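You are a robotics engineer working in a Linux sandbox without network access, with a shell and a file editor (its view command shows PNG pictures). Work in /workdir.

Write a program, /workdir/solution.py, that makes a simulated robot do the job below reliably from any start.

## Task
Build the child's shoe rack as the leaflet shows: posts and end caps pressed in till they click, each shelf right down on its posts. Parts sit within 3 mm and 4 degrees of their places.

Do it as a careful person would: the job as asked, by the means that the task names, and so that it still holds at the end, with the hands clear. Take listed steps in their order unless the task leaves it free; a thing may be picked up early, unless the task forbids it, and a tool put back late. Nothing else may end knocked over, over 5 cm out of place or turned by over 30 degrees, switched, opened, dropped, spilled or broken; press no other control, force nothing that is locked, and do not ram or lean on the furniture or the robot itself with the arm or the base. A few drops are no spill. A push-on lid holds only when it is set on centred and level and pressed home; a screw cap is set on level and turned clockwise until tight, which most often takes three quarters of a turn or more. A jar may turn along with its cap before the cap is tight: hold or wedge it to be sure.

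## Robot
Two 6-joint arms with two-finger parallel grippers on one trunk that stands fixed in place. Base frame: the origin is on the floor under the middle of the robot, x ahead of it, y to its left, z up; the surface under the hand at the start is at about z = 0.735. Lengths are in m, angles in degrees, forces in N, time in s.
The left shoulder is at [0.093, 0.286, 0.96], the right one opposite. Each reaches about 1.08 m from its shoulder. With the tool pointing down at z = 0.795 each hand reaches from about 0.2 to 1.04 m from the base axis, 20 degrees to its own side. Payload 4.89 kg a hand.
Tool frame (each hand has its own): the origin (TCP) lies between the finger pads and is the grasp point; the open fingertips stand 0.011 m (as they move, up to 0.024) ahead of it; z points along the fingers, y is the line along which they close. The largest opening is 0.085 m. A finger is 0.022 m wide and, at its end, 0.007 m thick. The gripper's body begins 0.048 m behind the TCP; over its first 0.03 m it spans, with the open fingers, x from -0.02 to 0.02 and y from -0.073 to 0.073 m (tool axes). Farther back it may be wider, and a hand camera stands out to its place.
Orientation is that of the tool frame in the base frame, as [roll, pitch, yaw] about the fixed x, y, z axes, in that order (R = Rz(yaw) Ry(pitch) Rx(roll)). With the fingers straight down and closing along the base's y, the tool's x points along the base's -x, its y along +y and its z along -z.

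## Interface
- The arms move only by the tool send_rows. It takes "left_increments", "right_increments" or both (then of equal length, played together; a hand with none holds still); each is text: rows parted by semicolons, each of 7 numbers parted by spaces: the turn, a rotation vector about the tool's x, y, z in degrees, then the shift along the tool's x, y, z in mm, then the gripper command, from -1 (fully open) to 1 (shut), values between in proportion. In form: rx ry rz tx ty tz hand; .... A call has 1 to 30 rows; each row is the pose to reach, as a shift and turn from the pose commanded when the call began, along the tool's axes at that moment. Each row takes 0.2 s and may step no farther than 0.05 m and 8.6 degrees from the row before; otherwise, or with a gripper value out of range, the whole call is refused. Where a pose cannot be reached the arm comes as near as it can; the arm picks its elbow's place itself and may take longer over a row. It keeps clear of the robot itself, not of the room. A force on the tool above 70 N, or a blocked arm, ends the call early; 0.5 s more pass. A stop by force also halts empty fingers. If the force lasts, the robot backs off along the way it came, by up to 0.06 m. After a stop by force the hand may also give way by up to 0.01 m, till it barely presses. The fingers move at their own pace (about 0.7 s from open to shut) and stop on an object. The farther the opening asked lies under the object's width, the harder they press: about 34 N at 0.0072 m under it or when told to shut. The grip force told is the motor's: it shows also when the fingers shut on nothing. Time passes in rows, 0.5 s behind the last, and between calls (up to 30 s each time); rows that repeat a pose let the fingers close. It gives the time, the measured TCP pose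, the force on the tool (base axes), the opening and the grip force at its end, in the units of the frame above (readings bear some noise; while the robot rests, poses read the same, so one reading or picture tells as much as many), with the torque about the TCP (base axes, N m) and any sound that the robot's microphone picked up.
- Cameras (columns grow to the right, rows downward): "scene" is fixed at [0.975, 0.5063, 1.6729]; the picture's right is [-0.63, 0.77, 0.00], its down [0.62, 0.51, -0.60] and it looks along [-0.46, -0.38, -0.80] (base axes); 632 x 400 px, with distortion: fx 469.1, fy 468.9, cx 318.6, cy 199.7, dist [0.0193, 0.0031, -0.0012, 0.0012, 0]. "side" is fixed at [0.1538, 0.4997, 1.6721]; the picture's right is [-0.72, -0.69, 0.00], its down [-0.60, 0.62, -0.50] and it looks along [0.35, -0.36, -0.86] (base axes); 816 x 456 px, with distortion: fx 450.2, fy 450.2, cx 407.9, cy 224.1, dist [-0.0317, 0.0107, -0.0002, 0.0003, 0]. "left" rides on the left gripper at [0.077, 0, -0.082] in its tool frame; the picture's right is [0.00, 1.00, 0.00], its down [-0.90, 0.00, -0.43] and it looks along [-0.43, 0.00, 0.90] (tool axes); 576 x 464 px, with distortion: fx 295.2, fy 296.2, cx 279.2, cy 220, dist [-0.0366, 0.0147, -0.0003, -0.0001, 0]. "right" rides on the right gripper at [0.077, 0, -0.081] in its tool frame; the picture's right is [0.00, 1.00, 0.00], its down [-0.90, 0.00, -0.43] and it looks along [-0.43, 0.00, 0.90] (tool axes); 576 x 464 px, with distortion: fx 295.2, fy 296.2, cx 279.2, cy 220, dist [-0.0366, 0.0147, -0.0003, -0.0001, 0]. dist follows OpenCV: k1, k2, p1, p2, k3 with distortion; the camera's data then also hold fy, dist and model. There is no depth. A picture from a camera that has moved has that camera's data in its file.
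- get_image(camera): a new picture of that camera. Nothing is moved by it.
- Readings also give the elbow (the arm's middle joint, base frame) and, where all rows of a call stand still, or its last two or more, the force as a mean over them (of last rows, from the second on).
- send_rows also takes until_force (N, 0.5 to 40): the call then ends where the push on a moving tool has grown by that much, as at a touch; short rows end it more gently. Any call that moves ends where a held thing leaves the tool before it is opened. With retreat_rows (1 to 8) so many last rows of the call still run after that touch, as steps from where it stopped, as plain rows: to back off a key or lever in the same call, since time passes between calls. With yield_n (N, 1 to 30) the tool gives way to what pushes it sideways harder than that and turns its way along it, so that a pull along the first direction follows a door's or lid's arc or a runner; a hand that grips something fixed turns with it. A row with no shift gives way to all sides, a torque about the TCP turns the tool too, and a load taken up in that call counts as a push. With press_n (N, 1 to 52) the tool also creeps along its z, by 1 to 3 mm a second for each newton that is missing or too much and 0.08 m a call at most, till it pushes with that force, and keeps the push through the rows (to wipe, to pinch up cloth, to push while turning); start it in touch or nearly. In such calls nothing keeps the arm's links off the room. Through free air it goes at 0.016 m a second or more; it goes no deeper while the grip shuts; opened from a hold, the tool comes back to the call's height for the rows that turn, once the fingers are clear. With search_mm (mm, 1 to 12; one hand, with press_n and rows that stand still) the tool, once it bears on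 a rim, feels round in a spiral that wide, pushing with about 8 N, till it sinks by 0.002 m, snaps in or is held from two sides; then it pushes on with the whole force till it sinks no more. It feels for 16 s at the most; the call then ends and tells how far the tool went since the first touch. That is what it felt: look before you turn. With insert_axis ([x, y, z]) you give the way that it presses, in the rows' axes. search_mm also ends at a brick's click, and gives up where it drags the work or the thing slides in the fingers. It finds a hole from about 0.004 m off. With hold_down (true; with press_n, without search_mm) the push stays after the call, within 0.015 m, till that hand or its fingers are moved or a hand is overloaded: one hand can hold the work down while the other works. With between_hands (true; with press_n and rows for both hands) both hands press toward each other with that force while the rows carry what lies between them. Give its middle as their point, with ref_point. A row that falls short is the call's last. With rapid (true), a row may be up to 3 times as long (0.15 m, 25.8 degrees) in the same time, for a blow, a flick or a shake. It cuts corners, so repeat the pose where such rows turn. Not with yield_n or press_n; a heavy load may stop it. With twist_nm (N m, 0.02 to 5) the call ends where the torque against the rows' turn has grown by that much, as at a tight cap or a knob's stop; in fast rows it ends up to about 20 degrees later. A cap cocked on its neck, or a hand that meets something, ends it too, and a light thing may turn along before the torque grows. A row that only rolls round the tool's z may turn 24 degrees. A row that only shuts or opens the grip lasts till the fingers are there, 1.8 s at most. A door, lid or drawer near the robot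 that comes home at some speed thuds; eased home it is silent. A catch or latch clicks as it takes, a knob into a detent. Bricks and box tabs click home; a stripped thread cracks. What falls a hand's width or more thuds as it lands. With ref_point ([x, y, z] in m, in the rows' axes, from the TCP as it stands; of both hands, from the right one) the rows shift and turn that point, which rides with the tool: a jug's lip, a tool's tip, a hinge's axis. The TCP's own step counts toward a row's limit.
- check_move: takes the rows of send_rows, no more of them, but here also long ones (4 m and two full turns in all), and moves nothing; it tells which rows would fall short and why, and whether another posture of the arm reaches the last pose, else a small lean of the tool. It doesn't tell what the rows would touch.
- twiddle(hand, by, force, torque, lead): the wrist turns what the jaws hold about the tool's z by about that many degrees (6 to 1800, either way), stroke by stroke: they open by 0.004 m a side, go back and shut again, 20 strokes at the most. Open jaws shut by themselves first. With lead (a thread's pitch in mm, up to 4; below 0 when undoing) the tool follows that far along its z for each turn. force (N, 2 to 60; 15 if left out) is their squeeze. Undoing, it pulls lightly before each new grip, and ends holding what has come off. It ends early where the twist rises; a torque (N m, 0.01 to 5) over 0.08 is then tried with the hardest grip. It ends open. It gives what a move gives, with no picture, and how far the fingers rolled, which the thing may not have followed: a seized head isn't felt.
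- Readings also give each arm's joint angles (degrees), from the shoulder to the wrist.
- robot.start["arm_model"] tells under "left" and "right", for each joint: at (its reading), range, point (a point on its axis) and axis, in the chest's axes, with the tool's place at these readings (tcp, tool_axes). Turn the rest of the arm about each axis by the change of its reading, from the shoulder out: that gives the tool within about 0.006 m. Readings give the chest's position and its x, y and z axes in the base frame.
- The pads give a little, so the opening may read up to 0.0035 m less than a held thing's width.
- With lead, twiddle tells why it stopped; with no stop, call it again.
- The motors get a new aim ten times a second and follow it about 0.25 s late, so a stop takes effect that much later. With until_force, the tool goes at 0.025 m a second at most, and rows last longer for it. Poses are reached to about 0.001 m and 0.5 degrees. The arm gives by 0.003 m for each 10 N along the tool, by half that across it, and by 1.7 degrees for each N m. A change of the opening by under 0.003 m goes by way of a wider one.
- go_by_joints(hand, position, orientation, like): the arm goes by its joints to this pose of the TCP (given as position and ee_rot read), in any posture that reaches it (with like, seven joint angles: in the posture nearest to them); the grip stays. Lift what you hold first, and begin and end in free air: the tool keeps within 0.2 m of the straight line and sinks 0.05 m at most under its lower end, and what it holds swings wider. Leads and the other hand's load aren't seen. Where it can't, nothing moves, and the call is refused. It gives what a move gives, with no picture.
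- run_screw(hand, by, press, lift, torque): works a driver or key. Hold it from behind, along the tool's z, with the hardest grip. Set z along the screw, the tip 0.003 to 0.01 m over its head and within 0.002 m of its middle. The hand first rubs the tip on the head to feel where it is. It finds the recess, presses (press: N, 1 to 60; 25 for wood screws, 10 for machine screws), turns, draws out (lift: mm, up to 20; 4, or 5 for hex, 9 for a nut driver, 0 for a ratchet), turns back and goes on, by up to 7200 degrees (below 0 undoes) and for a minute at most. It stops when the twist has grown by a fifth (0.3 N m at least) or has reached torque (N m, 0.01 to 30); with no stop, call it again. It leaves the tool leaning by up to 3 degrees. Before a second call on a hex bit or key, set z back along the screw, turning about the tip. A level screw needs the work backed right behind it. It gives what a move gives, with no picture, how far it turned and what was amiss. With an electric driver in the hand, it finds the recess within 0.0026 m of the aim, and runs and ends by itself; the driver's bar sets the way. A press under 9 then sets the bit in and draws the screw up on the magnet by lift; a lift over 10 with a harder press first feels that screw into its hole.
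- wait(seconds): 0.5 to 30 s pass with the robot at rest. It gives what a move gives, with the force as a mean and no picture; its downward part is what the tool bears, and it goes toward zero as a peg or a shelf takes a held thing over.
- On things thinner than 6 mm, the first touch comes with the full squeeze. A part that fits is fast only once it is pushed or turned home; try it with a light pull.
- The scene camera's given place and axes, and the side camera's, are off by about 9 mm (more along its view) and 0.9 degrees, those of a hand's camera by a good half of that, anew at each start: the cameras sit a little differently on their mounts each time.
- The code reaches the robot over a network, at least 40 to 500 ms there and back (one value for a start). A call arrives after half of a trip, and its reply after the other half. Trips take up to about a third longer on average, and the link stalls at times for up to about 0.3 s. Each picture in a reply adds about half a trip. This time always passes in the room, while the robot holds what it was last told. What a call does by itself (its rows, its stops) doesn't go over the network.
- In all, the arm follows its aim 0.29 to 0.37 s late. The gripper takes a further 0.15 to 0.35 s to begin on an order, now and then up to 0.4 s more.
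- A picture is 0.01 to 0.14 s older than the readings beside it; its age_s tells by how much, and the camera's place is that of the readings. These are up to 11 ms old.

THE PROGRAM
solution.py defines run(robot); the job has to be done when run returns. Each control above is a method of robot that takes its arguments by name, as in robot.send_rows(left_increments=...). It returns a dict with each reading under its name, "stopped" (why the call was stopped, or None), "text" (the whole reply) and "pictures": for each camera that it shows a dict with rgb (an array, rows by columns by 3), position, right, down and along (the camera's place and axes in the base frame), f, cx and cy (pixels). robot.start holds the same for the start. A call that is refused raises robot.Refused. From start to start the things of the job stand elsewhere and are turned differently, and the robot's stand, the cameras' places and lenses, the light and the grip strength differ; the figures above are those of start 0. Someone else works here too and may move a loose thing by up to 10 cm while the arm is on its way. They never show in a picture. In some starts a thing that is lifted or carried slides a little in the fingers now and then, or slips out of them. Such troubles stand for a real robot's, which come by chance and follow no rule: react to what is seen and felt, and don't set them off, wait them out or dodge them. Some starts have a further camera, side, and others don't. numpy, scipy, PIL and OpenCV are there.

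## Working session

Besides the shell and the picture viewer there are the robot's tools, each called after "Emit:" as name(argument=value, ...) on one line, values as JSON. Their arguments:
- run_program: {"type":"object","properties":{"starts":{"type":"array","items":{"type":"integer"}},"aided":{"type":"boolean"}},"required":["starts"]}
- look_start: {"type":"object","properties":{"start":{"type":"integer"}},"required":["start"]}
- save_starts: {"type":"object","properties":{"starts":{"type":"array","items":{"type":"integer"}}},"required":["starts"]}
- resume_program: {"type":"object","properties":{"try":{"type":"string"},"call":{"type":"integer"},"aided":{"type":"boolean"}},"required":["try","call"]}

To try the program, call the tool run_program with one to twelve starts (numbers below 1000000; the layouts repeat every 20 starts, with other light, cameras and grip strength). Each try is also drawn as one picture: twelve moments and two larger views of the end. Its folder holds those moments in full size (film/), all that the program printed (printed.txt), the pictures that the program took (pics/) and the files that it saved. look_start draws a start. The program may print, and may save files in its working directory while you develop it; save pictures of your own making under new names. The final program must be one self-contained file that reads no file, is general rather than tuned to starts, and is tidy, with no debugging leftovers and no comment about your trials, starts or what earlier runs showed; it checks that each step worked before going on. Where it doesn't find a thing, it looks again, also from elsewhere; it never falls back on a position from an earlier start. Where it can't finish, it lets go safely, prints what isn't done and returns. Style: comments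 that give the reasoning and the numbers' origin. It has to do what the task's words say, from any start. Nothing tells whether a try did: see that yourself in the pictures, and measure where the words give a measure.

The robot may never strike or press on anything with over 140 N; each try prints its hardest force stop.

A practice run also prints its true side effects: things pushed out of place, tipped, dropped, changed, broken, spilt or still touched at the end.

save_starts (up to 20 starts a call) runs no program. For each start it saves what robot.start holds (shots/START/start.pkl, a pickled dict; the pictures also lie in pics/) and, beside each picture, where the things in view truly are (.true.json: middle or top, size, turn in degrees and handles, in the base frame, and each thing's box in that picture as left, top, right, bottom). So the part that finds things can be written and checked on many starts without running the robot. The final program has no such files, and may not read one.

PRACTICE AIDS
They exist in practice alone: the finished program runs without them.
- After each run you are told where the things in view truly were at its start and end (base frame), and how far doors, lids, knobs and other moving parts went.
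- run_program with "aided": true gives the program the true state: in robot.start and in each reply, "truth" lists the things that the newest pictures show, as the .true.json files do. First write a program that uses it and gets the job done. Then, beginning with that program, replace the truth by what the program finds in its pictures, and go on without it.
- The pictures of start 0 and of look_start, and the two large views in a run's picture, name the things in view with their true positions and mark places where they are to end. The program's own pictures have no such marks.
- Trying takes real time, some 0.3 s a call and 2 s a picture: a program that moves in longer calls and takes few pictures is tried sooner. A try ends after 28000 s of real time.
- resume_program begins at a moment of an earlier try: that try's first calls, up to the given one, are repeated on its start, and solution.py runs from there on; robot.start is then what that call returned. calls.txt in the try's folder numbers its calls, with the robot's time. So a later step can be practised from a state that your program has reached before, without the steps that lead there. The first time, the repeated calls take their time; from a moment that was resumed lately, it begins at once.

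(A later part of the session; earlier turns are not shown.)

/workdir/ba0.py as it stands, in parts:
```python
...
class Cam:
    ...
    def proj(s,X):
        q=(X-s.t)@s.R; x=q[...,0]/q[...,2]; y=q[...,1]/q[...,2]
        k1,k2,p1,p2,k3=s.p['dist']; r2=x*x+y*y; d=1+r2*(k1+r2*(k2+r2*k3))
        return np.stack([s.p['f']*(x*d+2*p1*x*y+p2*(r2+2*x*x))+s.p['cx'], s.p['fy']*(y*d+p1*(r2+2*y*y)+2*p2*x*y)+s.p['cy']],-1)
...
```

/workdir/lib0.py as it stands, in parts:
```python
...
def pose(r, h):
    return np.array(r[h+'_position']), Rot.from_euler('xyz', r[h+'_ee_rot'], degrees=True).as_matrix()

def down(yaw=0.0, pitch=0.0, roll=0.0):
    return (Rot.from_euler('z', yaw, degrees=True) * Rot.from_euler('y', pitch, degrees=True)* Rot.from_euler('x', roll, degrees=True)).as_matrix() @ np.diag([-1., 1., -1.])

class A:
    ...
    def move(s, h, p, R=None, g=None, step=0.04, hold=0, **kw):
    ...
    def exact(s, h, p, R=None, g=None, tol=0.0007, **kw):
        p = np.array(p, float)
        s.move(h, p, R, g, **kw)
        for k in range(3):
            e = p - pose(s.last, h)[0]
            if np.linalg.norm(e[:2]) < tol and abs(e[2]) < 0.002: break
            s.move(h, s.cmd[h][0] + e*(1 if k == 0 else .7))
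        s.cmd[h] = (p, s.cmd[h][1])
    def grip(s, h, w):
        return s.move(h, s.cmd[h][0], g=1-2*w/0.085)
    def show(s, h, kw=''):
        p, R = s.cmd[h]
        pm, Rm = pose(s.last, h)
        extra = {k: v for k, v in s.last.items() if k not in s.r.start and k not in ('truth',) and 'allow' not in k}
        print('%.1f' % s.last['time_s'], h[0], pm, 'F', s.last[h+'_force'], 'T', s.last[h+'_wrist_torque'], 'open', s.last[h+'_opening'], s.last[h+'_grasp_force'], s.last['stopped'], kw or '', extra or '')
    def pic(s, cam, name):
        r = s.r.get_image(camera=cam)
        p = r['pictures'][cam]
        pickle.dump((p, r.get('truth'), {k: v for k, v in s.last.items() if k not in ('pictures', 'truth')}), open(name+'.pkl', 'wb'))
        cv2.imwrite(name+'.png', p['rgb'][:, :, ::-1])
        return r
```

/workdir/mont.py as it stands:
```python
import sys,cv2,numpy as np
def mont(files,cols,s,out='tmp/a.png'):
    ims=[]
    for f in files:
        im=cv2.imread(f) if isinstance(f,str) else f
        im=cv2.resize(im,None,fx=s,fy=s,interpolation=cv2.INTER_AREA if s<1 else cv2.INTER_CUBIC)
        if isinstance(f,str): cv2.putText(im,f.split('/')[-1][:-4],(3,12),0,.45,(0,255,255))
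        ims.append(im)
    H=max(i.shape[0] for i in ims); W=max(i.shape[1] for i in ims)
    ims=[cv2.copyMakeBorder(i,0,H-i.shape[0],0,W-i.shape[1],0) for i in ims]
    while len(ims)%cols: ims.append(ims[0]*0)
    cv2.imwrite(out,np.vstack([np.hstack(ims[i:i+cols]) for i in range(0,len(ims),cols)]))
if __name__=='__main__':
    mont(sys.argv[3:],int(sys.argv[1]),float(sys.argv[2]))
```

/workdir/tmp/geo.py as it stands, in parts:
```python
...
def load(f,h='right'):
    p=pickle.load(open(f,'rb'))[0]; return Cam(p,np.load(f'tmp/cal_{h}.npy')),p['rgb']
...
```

View /workdir/tmp/a.png

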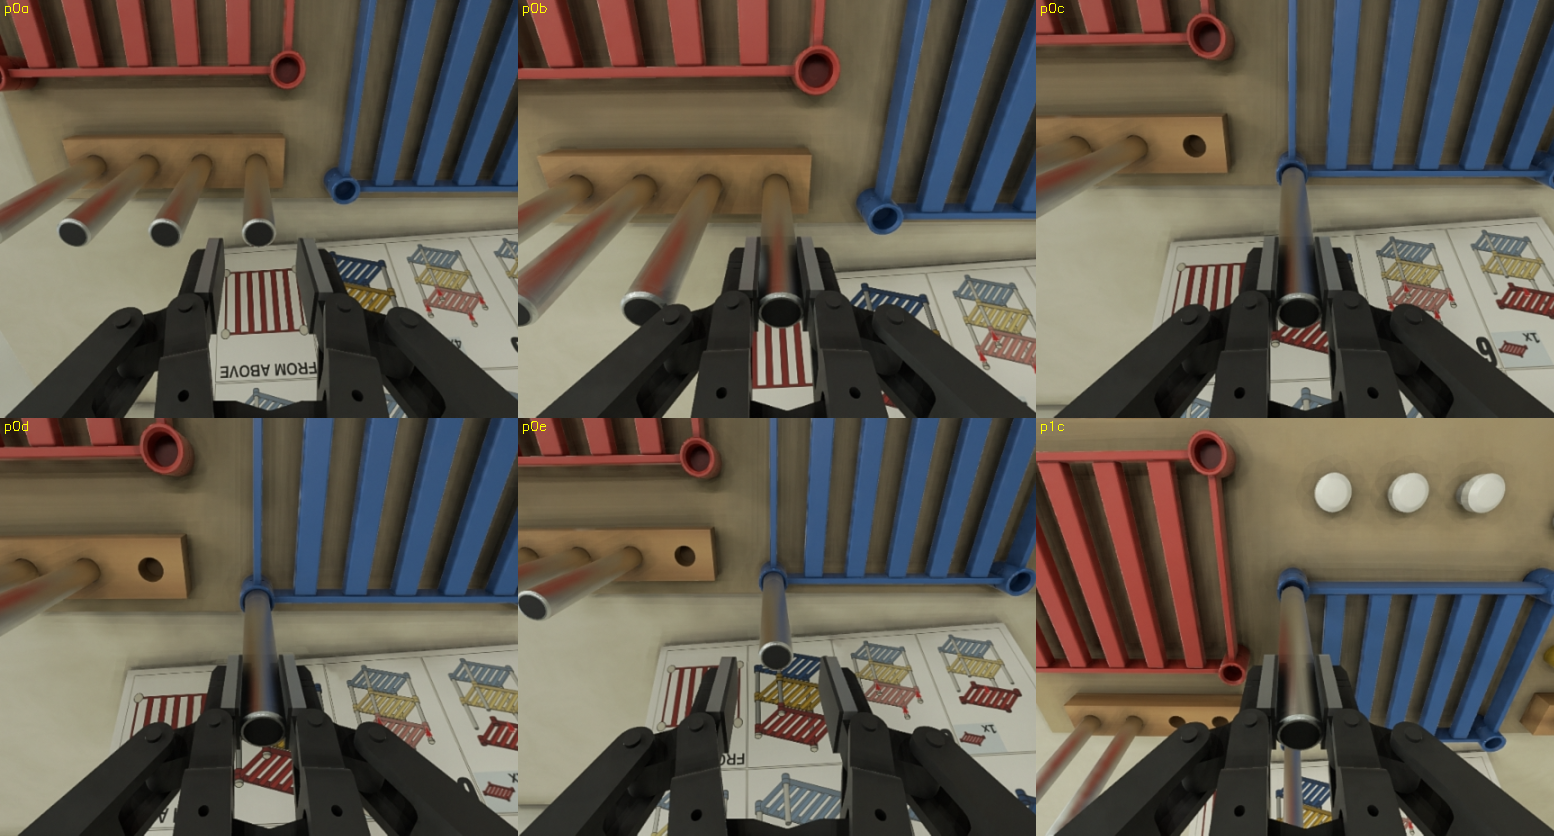

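```bash
cd /workdir; python3 - <<'EOF'
s=open('lib0.py').read()
s=s.replace("""s.last['stopped'], kw or '', extra or '')""","""(s.last['stopped'] or '')[:16], kw or '', s.last.get('heard', ''), s.last.get(h+'_mean force', ''))""")
open('lib0.py','w').write(s)
EOF
cat lib0.py > solution.py; cat >> solution.py <<'EOF'

def run(robot):
    a = A(robot)
    B = np.array([0.602, 0.092, 0])
    W = lambda w: 1-2*w/0.085
    park = {'left': [0.5, 0.42, 1.15], 'right': [0.5, -0.3, 1.15]}
    def truth(r, *names):
        print([(t['name'][:4], t['centre'], t['yaw'], t['tilt']) for t in r['truth'] if any(n in t['name'] for n in names)])
    def post(k, h, py, sx, sy, lev):
        print('== post', k)
        top = 0.779 + 0.144*lev
        a.move(h, [0.675, py, max(1.0, a.cmd[h][0][2])], down(), g=W(0.036))
        a.exact(h, [0.675, py, 0.925], down(), g=W(0.036))
        a.move(h, [0.675, py, 0.875])
        a.grip(h, 0)
        zz = top + 0.128 + 0.15
        a.move(h, [0.675, py, zz], step=0.03)
        S = B + [0.096*sx, 0.121*sy, 0]
        a.move(h, S + [0, 0, zz])
        a.exact(h, S + [0, 0, top+0.128+0.006])
        a.pic(h, f'p{k}c')
        a.move(h, S + [0, 0, top+0.128-0.04], until_force=10, step=0.005)
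        a.grip(h, 0.04)
        a.move(h, a.cmd[h][0] + [0, 0, 0.06])
    def shelf(k, h, c, lev):
        print('== shelf', k)
        o = 'left' if h == 'right' else 'right'
        a.move(h, [*c, a.cmd[h][0][2]], down(), g=W(0.029))
        a.exact(h, [*c, 0.81])
        a.pic(h, f's{k}a')
        a.move(h, [*c, 0.779], step=0.01)
        a.grip(h, 0)
        a.pic(h, f's{k}b')
        z = 0.779 + 0.144*lev
        a.move(h, [*c, z+0.05], step=0.02)
        a.last = robot.wait(seconds=1); a.show(h)
        a.move(h, B + [0, 0, z+0.05], step=0.03)
        a.pic(h, f's{k}c')
        a.exact(h, B + [0, 0, z+0.022])
        truth(a.pic(h, f's{k}d'), 'shelf')
        p = B + [0, 0, z+0.022]
        for i in range(14):
            p = p - [0, 0, 0.003]
            a.move(h, p); a.cmd[h] = (p, down())
            if a.last[h+'_force'][2] > 15: break
        truth(a.pic(h, f's{k}e'), 'shelf')
        a.move(h, pose(a.last, h)[0] + (a.cmd[h][0] - pose(a.last, h)[0])*0.2)
        a.grip(h, 0.029)
        a.move(h, a.cmd[h][0] + [0, 0, 0.12])
        truth(a.pic(h, f's{k}f'), 'shelf')
    def cap(k, h, c, sx, sy):
        print('== cap', k)
        a.move(h, [*c, 1.15], down(), g=W(0.042))
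        a.exact(h, [*c, 0.82])
        a.pic(h, f'c{k}a')
        a.move(h, [*c, 0.785], step=0.01)
        a.grip(h, 0)
        a.pic(h, f'c{k}b')
        a.move(h, [*c, 1.15], step=0.03)
        S = B + [0.096*sx, 0.121*sy, 0]
        a.move(h, S + [0, 0, 1.15])
        a.exact(h, S + [0, 0, 1.067+0.042+0.006])
        a.pic(h, f'c{k}c')
        a.move(h, S + [0, 0, 1.07], until_force=10, step=0.005)
        a.grip(h, 0.042)
        a.move(h, a.cmd[h][0] + [0, 0, 0.06])
        truth(a.pic(h, f'c{k}d'), 'cap', 'shelf')
    def away(h):
        a.move(h, [*a.cmd[h][0][:2], max(1.15, a.cmd[h][0][2])]); a.move(h, park[h])
    post(0, 'right', -0.115, 1, -1, 0); post(1, 'right', -0.167, -1, -1, 0); away('right')
    post(2, 'left', 0.299, 1, 1, 0); post(3, 'left', 0.351, -1, 1, 0); away('left')
    shelf(1, 'left', (0.497, 0.395), 1); away('left')
    post(4, 'left', 0.403, 1, 1, 1); post(5, 'left', 0.455, -1, 1, 1); away('left')
    post(6, 'right', -0.219, 1, -1, 1); post(7, 'right', -0.271, -1, -1, 1); away('right')
    shelf(2, 'right', (0.497, -0.211), 2)
    cap(0, 'right', (0.427, 0.002), 1, -1); cap(1, 'right', (0.427, 0.062), -1, -1); away('right')
    cap(2, 'left', (0.447, 0.216), 1, 1); cap(3, 'left', (0.427, 0.122), -1, 1); away('left')
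EOF
```

```text
(no output)
```

Emit:
run_program(starts=[0], aided=true)

```text
start 0: the program ran to its end; ended at 358 s after 260 calls; force stops 9, the hardest at 92 N; side effects: rack high on the floor; rack cap2 on the floor; rack cap3 on the floor; picture: runs/005_start0/film.png
truly, at the start (base frame, m): blue rack shelf middle [0.602, 0.092, 0.761], turned -90.0 degrees; yellow rack shelf middle [0.497, 0.395, 0.761], turned -90.0 degrees; red rack shelf middle [0.497, -0.211, 0.761], turned -90.0 degrees; steel post middle [0.675, 0.455, 0.817], turned -90.0 degrees; steel post middle [0.675, 0.403, 0.817], turned -90.0 degrees; steel post middle [0.675, 0.351, 0.817], turned -90.0 degrees; steel post middle [0.675, 0.299, 0.817], turned -90.0 degrees; steel post middle [0.675, -0.115, 0.817], turned -90.0 degrees; steel post middle [0.675, -0.167, 0.817], turned -90.0 degrees; steel post middle [0.675, -0.219, 0.817], turned -90.0 degrees; steel post middle [0.675, -0.271, 0.817], turned -90.0 degrees; end cap middle [0.447, 0.216, 0.758], turned -47.0 degrees; end cap middle [0.427, 0.122, 0.758], turned -90.0 degrees; end cap middle [0.427, 0.062, 0.758], turned -90.0 degrees; end cap middle [0.427, 0.002, 0.758], turned -90.0 degrees; post block middle [0.675, -0.193, 0.754], turned -90.0 degrees
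truly, at the end (base frame, m): blue rack shelf middle [0.59, 0.097, 0.761], turned -86.0 degrees; yellow rack shelf middle [0.59, 0.097, 0.905], turned -86.0 degrees; red rack shelf middle [0.14, 0.365, 0.026], turned -39.0 degrees; steel post middle [0.485, 0.21, 0.977], turned -85.0 degrees; steel post middle [0.676, 0.225, 0.977], turned -85.0 degrees; steel post middle [0.485, 0.21, 0.833], turned -82.0 degrees; steel post middle [0.676, 0.225, 0.833], turned -99.0 degrees; steel post middle [0.695, -0.017, 0.833], turned -96.0 degrees; steel post middle [0.414, -0.032, 0.752], turned -72.0 degrees; steel post middle [0.694, -0.017, 0.977], turned -85.0 degrees; steel post middle [0.503, -0.031, 0.977], turned -89.0 degrees; end cap middle [0.447, 0.216, 0.758], turned -46.0 degrees; end cap middle [0.429, 0.096, 0.756], turned -115.0 degrees; end cap middle [0.295, 0.362, 0.015], turned -32.0 degrees; end cap middle [0.174, 0.213, 0.015], turned -39.0 degrees; post block middle [0.675, -0.193, 0.754], turned -90.0 degrees
0.3, 0.6] T [-0.04, 0.0, 0.01] open 0.0425 0.1    
[('blue', [0.594, 0.097, 0.761], -88.0, 0), ('yell', [0.593, 0.097, 0.905], -88.0, 0), ('red ', [0.592, 0.096, 1.049], -88.0, 0), ('end ', [0.447, 0.216, 0.758], -47.0, 0), ('end ', [0.427, 0.122, 0.758], -90.0, 0), ('end ', [0.502, -0.029, 1.067], -92.0, 0), ('end ', [0.693, -0.021, 1.067], -87.0, 0)]
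== cap 3
328.8 l [0.4379 0.1258 1.054 ] F [-3.7, 18.4, 26.3] T [0.36, -0.24, 0.12] open 0.064 16.8    
329.9 l [0.4428 0.1303 1.0591] F [-2.1, 10.9, 13.1] T [0.23, 0.29, 0.19] open 0.052 16.1 stopped in row 3   
330.9 l [0.4539 0.1339 1.058 ] F [0.2, 6.9, 9.7] T [-0.18, 0.38, 0.15] open 0.0532 17.6 stopped in row 3   
332.1 l [0.4645 0.1345 1.0563] F [0.7, 3.0, 5.7] T [-0.02, 0.28, -0.09] open 0.0536 17.8 stopped in row 3   
333.3 l [0.4769 0.1337 1.0557] F [1.4, 4.8, 6.2] T [-0.13, 0.34, -0.02] open 0.0536 18.0 stopped in row 3   
335.1 l [0.4918 0.1322 1.0538] F [2.0, -4.2, 65.1] T [1.03, 1.29, 0.22] open 0.0541 17.5    
340.9 l [0.4922 0.133  1.0533] F [2.8, -1.3, 66.3] T [1.2, 1.02, 0.19] open 0.0541 17.3    [2.17, -2.55, 65.31]
342.7 l [0.3932 0.1183 1.0779] F [1.6, 2.0, -0.8] T [0.14, 0.06, 0.37] open 0.0524 16.3    
344.5 l [0.4474 0.2014 1.1837] F [-0.3, 0.2, -0.2] T [-0.01, -0.05, 0.04] open 0.0 23.6 stopped in row 5  thud, thud 
346.1 l [0.5303 0.2187 1.1487] F [0.8, -0.5, -0.5] T [-0.02, 0.01, 0.0] open 0.0 27.4   snap, thud, thud, thud 
347.3 l [0.5251 0.214  1.1084] F [0.4, 1.2, -0.9] T [0.01, -0.01, 0.01] open 0.0 27.2    
348.5 l [0.5108 0.2136 1.106 ] F [0.3, 0.5, -0.4] T [0.04, 0.0, -0.03] open 0.0 27.2    
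349.5 l [0.5044 0.2112 1.1103] F [-0.2, -0.1, 0.0] T [-0.01, -0.03, 0.02] open 0.0 27.4    
352.2 l [0.5246 0.2121 1.0698] F [-0.3, -0.1, -0.5] T [0.02, -0.01, -0.02] open 0.0 27.8  {'until_force': 10}  
353.8 l [0.5246 0.212  1.0694] F [-0.3, 0.1, 0.2] T [-0.01, -0.01, 0.01] open 0.0425 0.1    [0.1, -0.02, -0.03]
355.0 l [0.4973 0.2101 1.1232] F [-0.3, -0.6, 0.8] T [0.0, 0.02, -0.01] open 0.0428 0.1    
[('blue', [0.59, 0.097, 0.761], -86.0, 0), ('yell', [0.59, 0.097, 0.905], -86.0, 0), ('red ', [0.14, 0.365, 0.026], -39.0, 177), ('end ', [0.447, 0.216, 0.758], -46.0, 0), ('end ', [0.429, 0.096, 0.756], -115.0, 74), ('end ', [0.295, 0.362, 0.015], -32.0, 177), ('end ', [0.174, 0.213, 0.015], -39.0, 177)]
356.2 l [0.4844 0.2092 1.1465] F [0.3, -0.4, 0.2] T [0.0, -0.04, 0.01] open 0.0428 0.1    
358.2 l [0.4879 0.4193 1.1659] F [-0.4, -0.5, -0.2] T [0.01, -0.03, -0.03] open 0.0428 0.1
```

```bash
cd /workdir; sed -e 's/ T \[[^]]*\]//' -e 's/  */ /g' runs/005_start0/printed.txt > tmp/p.txt; grep -n '==' tmp/p.txt | tr '\n' ' '; echo; awk '/== post 1/,/== post 2/' tmp/p.txt;  awk '/== shelf 1/,/== post 4/' tmp/p.txt | cut -c1-200; grep -E 'until' tmp/p.txt
```

```text
1:== post 0 14:== post 1 29:== post 2 44:== post 3 61:== shelf 1 90:== post 4 106:== post 5 121:== post 6 136:== post 7 151:== shelf 2 177:== cap 0 191:== cap 1 211:== cap 2 229:== cap 3 
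== post 1
19.1 r [ 0.6734 -0.1661 1.0013] F [0.7, 0.5, 0.2] open 0.0365 0.2 
20.2 r [ 0.6749 -0.1671 0.924 ] F [-0.1, 0.4, 0.0] open 0.0365 0.1 
21.4 r [ 0.6727 -0.1671 0.8739] F [0.5, 0.3, 0.3] open 0.0365 0.1 
23.0 r [ 0.6727 -0.1671 0.8737] F [0.5, -0.4, -0.5] open 0.0192 33.3 [0.0, -0.17, 0.19]
25.2 r [ 0.6772 -0.166 1.057 ] F [0.5, 0.1, 0.1] open 0.0192 34.1 
27.2 r [ 0.5056 -0.0294 1.057 ] F [-0.8, 0.3, 0.5] open 0.0192 34.4 
28.8 r [ 0.5046 -0.0313 0.9128] F [-0.1, -0.5, -0.5] open 0.0192 33.7 
29.8 r [ 0.507 -0.0278 0.9129] F [-0.2, -0.1, -0.5] open 0.0192 33.4 
30.8 r [ 0.5063 -0.0285 0.9128] F [0.1, -0.2, -0.3] open 0.0192 33.8 
32.5 r [ 0.507 -0.0279 0.9058] F [-0.4, -0.8, 1.6] open 0.0192 34.0 stopped in row 5 {'until_force': 10} 
33.9 r [ 0.5068 -0.028 0.9058] F [-0.8, -0.4, -0.2] open 0.0406 0.0 [0.21, -0.19, 0.19]
35.1 r [ 0.5065 -0.0305 0.9662] F [0.4, -0.7, -0.1] open 0.0406 0.0 
36.9 r [ 0.5073 -0.028 1.15 ] F [-0.2, 0.4, 0.3] open 0.0406 0.0 
39.1 r [ 0.5011 -0.3021 1.1498] F [-0.6, -0.3, 0.5] open 0.0406 0.0 
== post 2
== shelf 1
85.1 l [0.4967 0.3948 1.1485] F [0.3, 0.4, -0.6] open 0.0299 0.1 
87.7 l [0.4975 0.3957 0.8128] F [0.5, 0.3, 0.3] open 0.0299 0.1 
88.7 l [0.497 0.3941 0.8098] F [0.0, 0.1, 0.0] open 0.0299 0.0 
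89.7 l [0.497 0.3943 0.81 ] F [-0.5, 0.0, 0.1] open 0.0299 0.0 
90.7 l [0.4981 0.3939 0.8093] F [-0.1, -0.8, -0.1] open 0.0299 0.0 
92.4 l [0.4988 0.3932 0.7784] F [1.4, 0.5, -0.1] open 0.0299 0.0 
94.0 l [0.4988 0.3931 0.7786] F [-1.4, -0.9, 1.8] open 0.0177 33.5 [-0.32, 0.26, 0.81]
97.0 l [0.496 0.396 0.9722] F [0.5, 0.7, -1.5] open 0.0181 33.7 
98.6 l [0.4962 0.3959 0.9721] F [-0.3, 0.1, -1.7] open 0.0181 33.9 [0.13, -0.05, -1.75]
101.6 l [0.6018 0.0928 0.9719] F [0.7, 0.0, -1.1] open 0.0181 33.7 
102.8 l [0.6016 0.0918 0.9448] F [-0.1, -0.5, -2.7] open 0.0181 34.0 
[('blue', [0.601, 0.092, 0.761], -90.0, 0), ('yell', [0.6, 0.092, 0.924], -90.0, 0), ('red ', [0.497, -0.211, 0.761], -90.0, 0)]
104.0 l [0.6014 0.0918 0.9414] F [0.1, 0.0, -1.5] open 0.0181 34.3 
105.0 l [0.6015 0.0919 0.9391] F [-0.4, 0.7, -1.0] open 0.0181 33.8 
106.0 l [0.602 0.0919 0.9374] F [1.0, -0.5, 0.5] open 0.0181 34.2 
107.0 l [0.6022 0.0917 0.9334] F [1.4, -0.3, -1.9] open 0.0181 34.2 
107.9 l [0.6022 0.0916 0.9307] F [0.6, -0.1, -1.8] open 0.0181 33.5 
108.9 l [0.6025 0.0917 0.9276] F [1.4, -0.1, -2.1] open 0.0181 34.0 
110.0 l [0.6028 0.0915 0.9263] F [0.0, -0.7, 2.2] open 0.0181 34.7 
111.0 l [0.6027 0.0917 0.9263] F [-0.1, -2.2, 9.2] open 0.0181 33.4 
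112.0 l [0.6029 0.0917 0.9262] F [-0.8, -0.9, 15.7] open 0.0181 33.7 
[('blue', [0.601, 0.092, 0.761], -90.0, 0), ('yell', [0.601, 0.092, 0.905], -90.0, 0), ('red ', [0.497, -0.211, 0.761], -90.0, 0)]
113.2 l [0.6027 0.0918 0.9263] F [0.5, -0.2, 2.1] open 0.0181 34.1 
115.4 l [0.6028 0.0917 0.9263] F [1.1, -0.5, 0.3] open 0.0292 0.1 [-0.12, -0.2, -0.02]
117.0 l [0.6019 0.0925 1.0453] F [0.1, -0.5, 0.0] open 0.0292 0.1 
[('blue', [0.601, 0.092, 0.761], -90.0, 0), ('yell', [0.601, 0.092, 0.905], -90.0, 0), ('red ', [0.497, -0.211, 0.761], -90.0, 0)]
118.6 l [0.6018 0.0904 1.1504] F [0.0, 0.3, 0.5] open 0.0292 0.1 
121.2 l [0.4984 0.4187 1.148 ] F [-0.5, 0.3, -0.2] open 0.0292 0.1 
== post 4
14.7 r [ 0.6961 -0.0302 0.8914] F [0.9, 0.0, 1.0] open 0.0186 33.8 stopped in row 8 {'until_force': 10} snap 
32.5 r [ 0.507 -0.0279 0.9058] F [-0.4, -0.8, 1.6] open 0.0192 34.0 stopped in row 5 {'until_force': 10} 
56.3 l [0.6985 0.2125 0.891 ] F [-0.9, -0.4, 0.4] open 0.0187 33.6 stopped in row 7 {'until_force': 10} snap 
76.7 l [0.5071 0.2136 0.8916] F [0.7, -1.0, 0.5] open 0.0189 33.7 stopped in row 8 {'until_force': 10} snap 
141.5 l [0.6979 0.213 1.0348] F [-0.9, -0.8, 0.9] open 0.0191 33.8 stopped in row 8 {'until_force': 10} snap 
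162.2 l [0.5058 0.2137 1.0347] F [-2.7, 0.9, 0.5] open 0.0188 33.6 stopped in row 8 {'until_force': 10} snap 
187.3 r [ 0.6972 -0.0295 1.0353] F [-0.4, -0.4, 1.0] open 0.0186 34.1 stopped in row 7 {'until_force': 10} snap 
208.8 r [ 0.5056 -0.0302 1.014 ] F [-2.4, -1.7, 6.1] open 0.0187 33.4 {'until_force': 10} 
268.9 r [ 0.697 -0.0295 1.0933] F [-1.6, 0.9, 0.4] open 0.028 33.8 stopped in row 7 {'until_force': 10} snap 
293.9 r [ 0.5057 -0.0298 1.1051] F [-3.3, -0.2, 3.7] open 0.0281 34.1 stopped in row 5 {'until_force': 10} 
323.6 l [0.7126 0.2116 1.0685] F [0.7, -0.9, -0.3] open 0.0 22.5 {'until_force': 10} 
352.2 l [0.5246 0.2121 1.0698] F [-0.3, -0.1, -0.5] open 0.0 27.8 {'until_force': 10} 
```

```bash
cd /workdir; python3 mont.py 3 0.8 runs/005_start0/p1c.png runs/005_start0/s1{a,b,c,d,f}.png runs/005_start0/c0{a,b,c}.png
```

```text
(no output)
```

View /workdir/tmp/a.png

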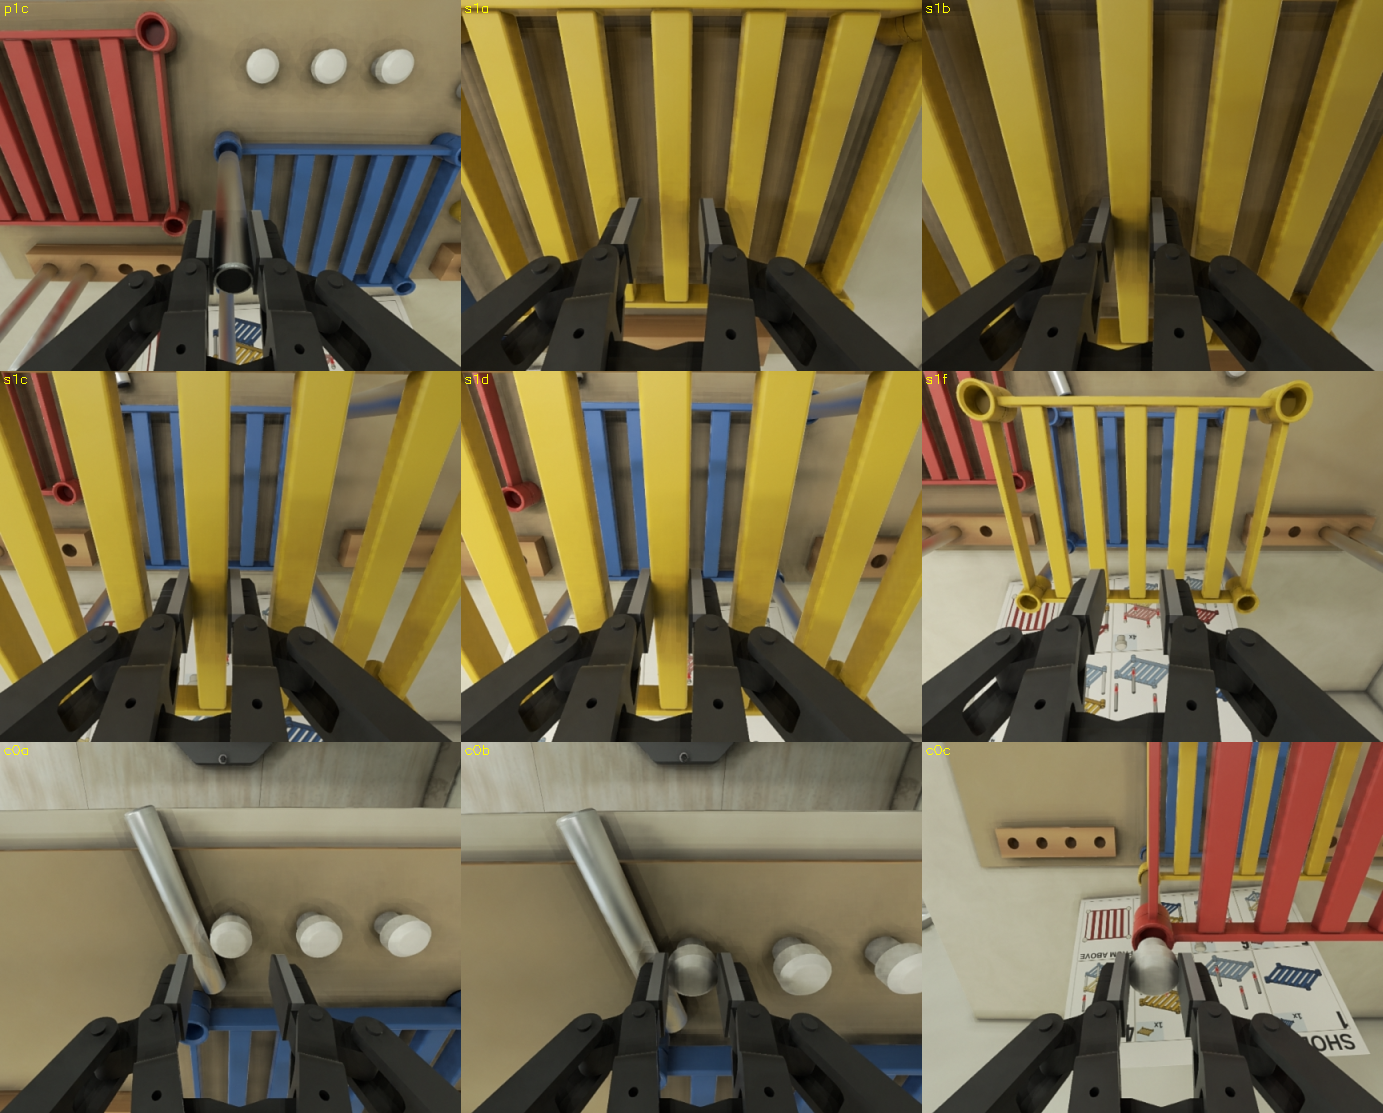

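```bash
cd /workdir; awk '/== cap 0/,/== cap 3/' tmp/p.txt | cut -c1-130 | grep -v '^\[' | sed -n '1,8p;14,22p;33,42p'; python3 -c "
import cv2,numpy as np
from mont import mont
a=cv2.imread('shots/0/pics/000_scene.png')[0:160,70:230]
b=cv2.imread('shots/4/pics/000_scene.png')[0:160,310:470]
c=cv2.imread('shots/1/pics/000_scene.png')[40:200,280:440]
d=cv2.imread('shots/2/pics/000_scene.png')[0:160,280:440]
mont([cv2.convertScaleAbs(i,alpha=1.8) for i in (a,b,c,d)],4,2.6)
"
```

```text
== cap 0
251.8 r [4.2710e-01 1.0000e-03 1.1472e+00] F [-0.3, 0.4, 0.1] open 0.0423 0.1 
254.4 r [0.4283 0.0036 0.8197] F [-0.2, -0.3, 0.6] open 0.0423 0.0 
255.4 r [0.4274 0.0015 0.8197] F [-0.3, 0.3, -0.7] open 0.0423 0.0 
257.2 r [0.4259 0.0015 0.7855] F [-0.7, -0.1, -0.1] open 0.0423 0.0 
258.8 r [0.4259 0.0015 0.7854] F [-0.4, -0.3, 0.1] open 0.028 33.9 [-0.06, 0.04, 0.1]
262.4 r [0.4249 0.0012 1.1493] F [-0.7, 1.2, 0.2] open 0.028 33.7 
264.6 r [ 0.6989 -0.0292 1.1548] F [-0.2, -0.7, 0.1] open 0.028 33.9 
== cap 1
274.1 r [0.425 0.0644 1.1511] F [0.2, 0.2, 0.6] open 0.0423 0.0 
276.6 r [0.4293 0.0624 0.8208] F [-0.2, 1.0, 0.2] open 0.0423 0.0 
277.6 r [0.426 0.0612 0.8199] F [0.5, -0.7, 0.0] open 0.0423 0.2 
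278.6 r [0.4264 0.0625 0.8197] F [0.2, 0.6, 0.8] open 0.0423 0.0 
279.6 r [0.4268 0.0613 0.8197] F [-0.2, 0.2, 0.2] open 0.0423 0.1 
281.4 r [0.4252 0.0614 0.7842] F [0.4, 0.4, 0.3] open 0.0423 0.0 
283.0 r [0.4251 0.0613 0.7839] F [-0.4, -0.1, -0.2] open 0.0281 34.0 [0.1, -0.02, 0.05]
286.6 r [0.4271 0.0623 1.1509] F [0.7, -0.3, -0.5] open 0.0281 33.8 
== cap 2
301.8 l [0.4459 0.215 1.1492] F [-0.1, -0.6, 0.6] open 0.0422 0.1 
304.2 l [0.4532 0.2159 0.9797] F [-0.3, 0.4, 4.7] open 0.0422 0.1 stopped in row 8 
305.7 l [0.4621 0.2149 0.9761] F [-0.6, -0.6, 5.4] open 0.0422 0.0 stopped in row 3 
307.0 l [0.4689 0.2141 0.9735] F [-0.8, 1.1, 7.2] open 0.0422 0.1 stopped in row 3 
308.1 l [0.4768 0.2129 0.9719] F [-1.3, 0.5, 10.1] open 0.0422 0.0 stopped in row 3 
310.1 l [0.4873 0.2116 0.9707] F [-3.8, 1.2, 9.0] open 0.0422 0.0 stopped in row 4 
311.4 l [0.4866 0.2136 0.9708] F [-4.6, 5.2, 9.2] open 0.0181 33.4 [-4.96, 3.47, 9.0]
313.7 l [0.401 0.2213 1.084 ] F [1.6, 0.4, -0.9] open 0.0 23.0 stopped in row 7 
316.1 l [0.6452 0.2171 1.2652] F [-0.5, -0.8, 0.2] open 0.0 22.5 
```

View /workdir/tmp/a.png

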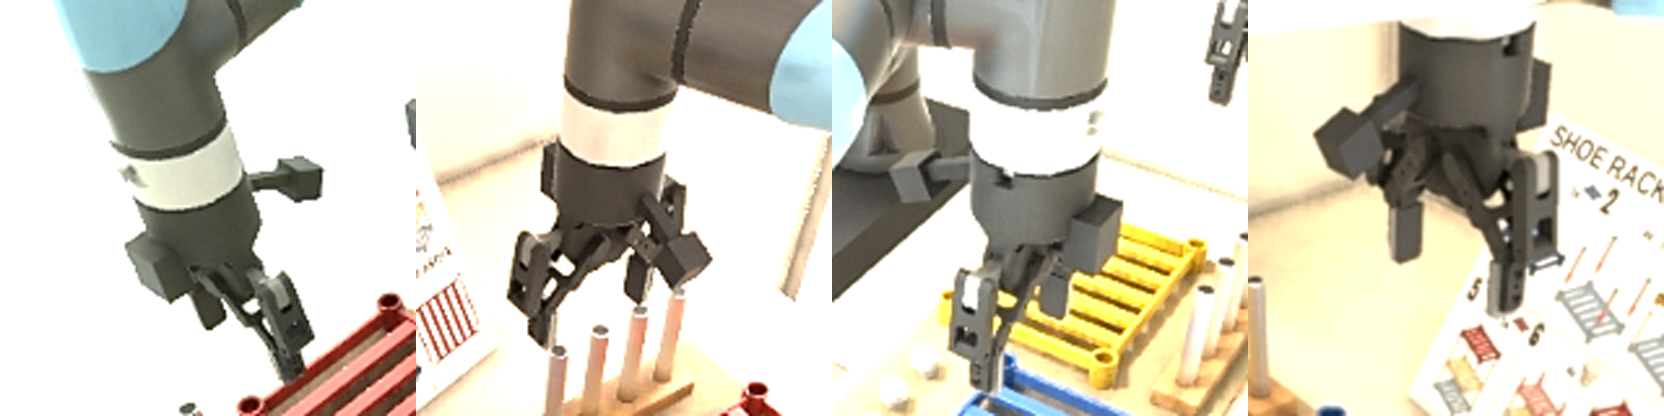

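View /workdir/runs/005_start0/film.png

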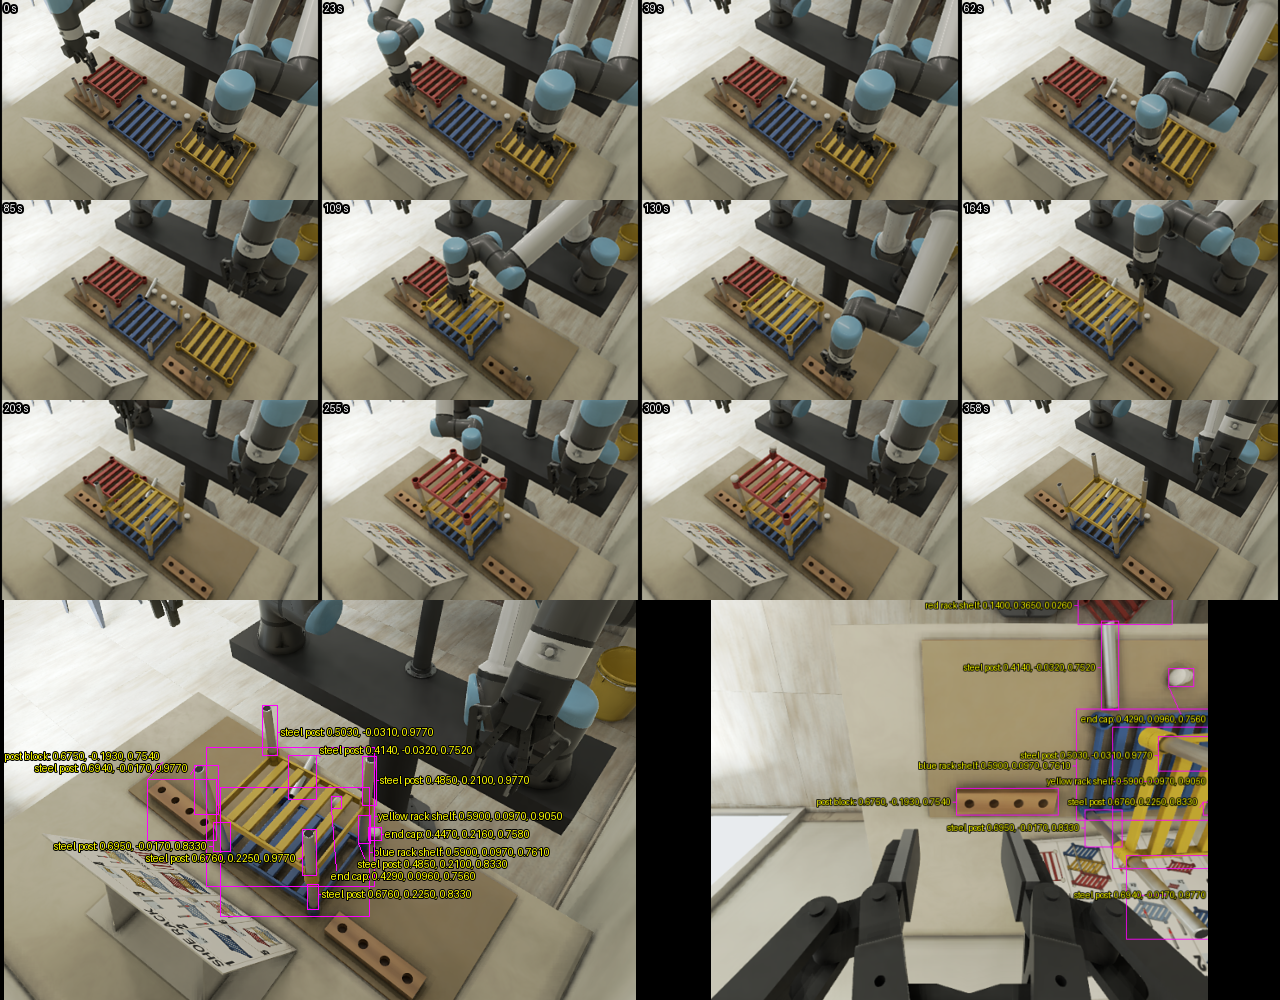

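```bash
cd /workdir; cat > tmp/col.py <<'EOF'
import sys,json; sys.path.insert(0,'/workdir')
from ba0 import *
from mont import mont
S={}; ims=[]
for i in range(20):
    s=pickle.load(open(f'shots/{i}/start.pkl','rb'))
    T={}
    for c in s['pictures']:
        for t in json.load(open(f'shots/{i}/pics/000_{c}.true.json'))['things']: T[(t['name'],tuple(t['centre']))]=t
    b=[t for t in T.values() if 'blue' in t['name']][0]['centre']
    best=None
    for c,p in s['pictures'].items():
        cam=Cam(p); im=p['rgb']
        if c in('scene','side'):
            u=cam.proj(np.array([b[0]+.27,b[1],.87])).astype(int)
            cr=cv2.getRectSubPix(im,(230,200),(float(u[0]),float(u[1])))
            h=cv2.cvtColor(cr,cv2.COLOR_RGB2HSV); sc=-cam.t[0]+((h[...,1]>120)&(h[...,2]>60)).mean()*3
            if best is None or sc>best[0]: best=(sc,cr[:,:,::-1].copy())
            continue
        for t in T.values():
            n=t['name'].split()[0]+t['name'].split()[1][:1]
            if 'rack s' in t['name']:
                a=np.radians(t['yaw']); e=np.array([np.cos(a),np.sin(a),0]); f=np.array([-e[1],e[0],0])
                X=np.array([np.array(t['centre'])+[0,0,.01]+e*k*.0407+f*l for k in range(-2,3) for l in(-.06,0,.06)])
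            elif 'block' in t['name']: X=np.array([np.array(t['centre'])+[-.016,l,.011] for l in(-.06,0,.06)])
            elif 'cap' in t['name']: X=np.array([t['centre']])+[0,0,.015]
            else: continue
            for nn,XX in [(n,X)]+([('board',X+[0,.03,-.03])] if 'cap' in t['name'] else []):
              for u in cam.proj(XX):
                if 5<u[0]<570 and 5<u[1]<255: S.setdefault(nn,[]).append(np.median(im[int(u[1])-1:int(u[1])+2,int(u[0])-1:int(u[0])+2].reshape(-1,3),0))
    ims.append(best[1])
for n,v in S.items():
    v=np.array(v)+1.; q=lambda a: np.round(np.percentile(a,[1,10,50,90,99]),2)
    print(n,len(v),'ln R/G',q(np.log(v[:,0]/v[:,1])),'ln G/B',q(np.log(v[:,1]/v[:,2])),'max',q(v.max(1)).astype(int))
mont(ims,7,1.0)
EOF
python3 tmp/col.py
```

```text
bluer 437 ln R/G [-0.48 -0.42 -0.33 -0.12  0.09] ln G/B [-0.44 -0.41 -0.36 -0.22  0.17] max [ 46  77 129 153 173]
redr 167 ln R/G [0.55 0.71 0.8  0.88 1.06] ln G/B [0.08 0.1  0.15 0.22 0.32] max [ 88 138 181 214 218]
postb 53 ln R/G [0.22 0.24 0.29 0.34 0.36] ln G/B [0.37 0.4  0.44 0.49 0.56] max [ 99 121 139 175 194]
yellowr 205 ln R/G [0.13 0.14 0.17 0.2  0.23] ln G/B [0.74 0.86 1.05 1.21 1.28] max [146 156 191 216 232]
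board 35 ln R/G [-0.    0.01  0.12  0.18  0.19] ln G/B [0.02 0.05 0.27 0.33 0.34] max [102 120 143 207 222]
endc 26 ln R/G [-0.01  0.    0.01  0.05  0.05] ln G/B [0.   0.03 0.05 0.08 0.1 ] max [166 182 206 226 237]
```

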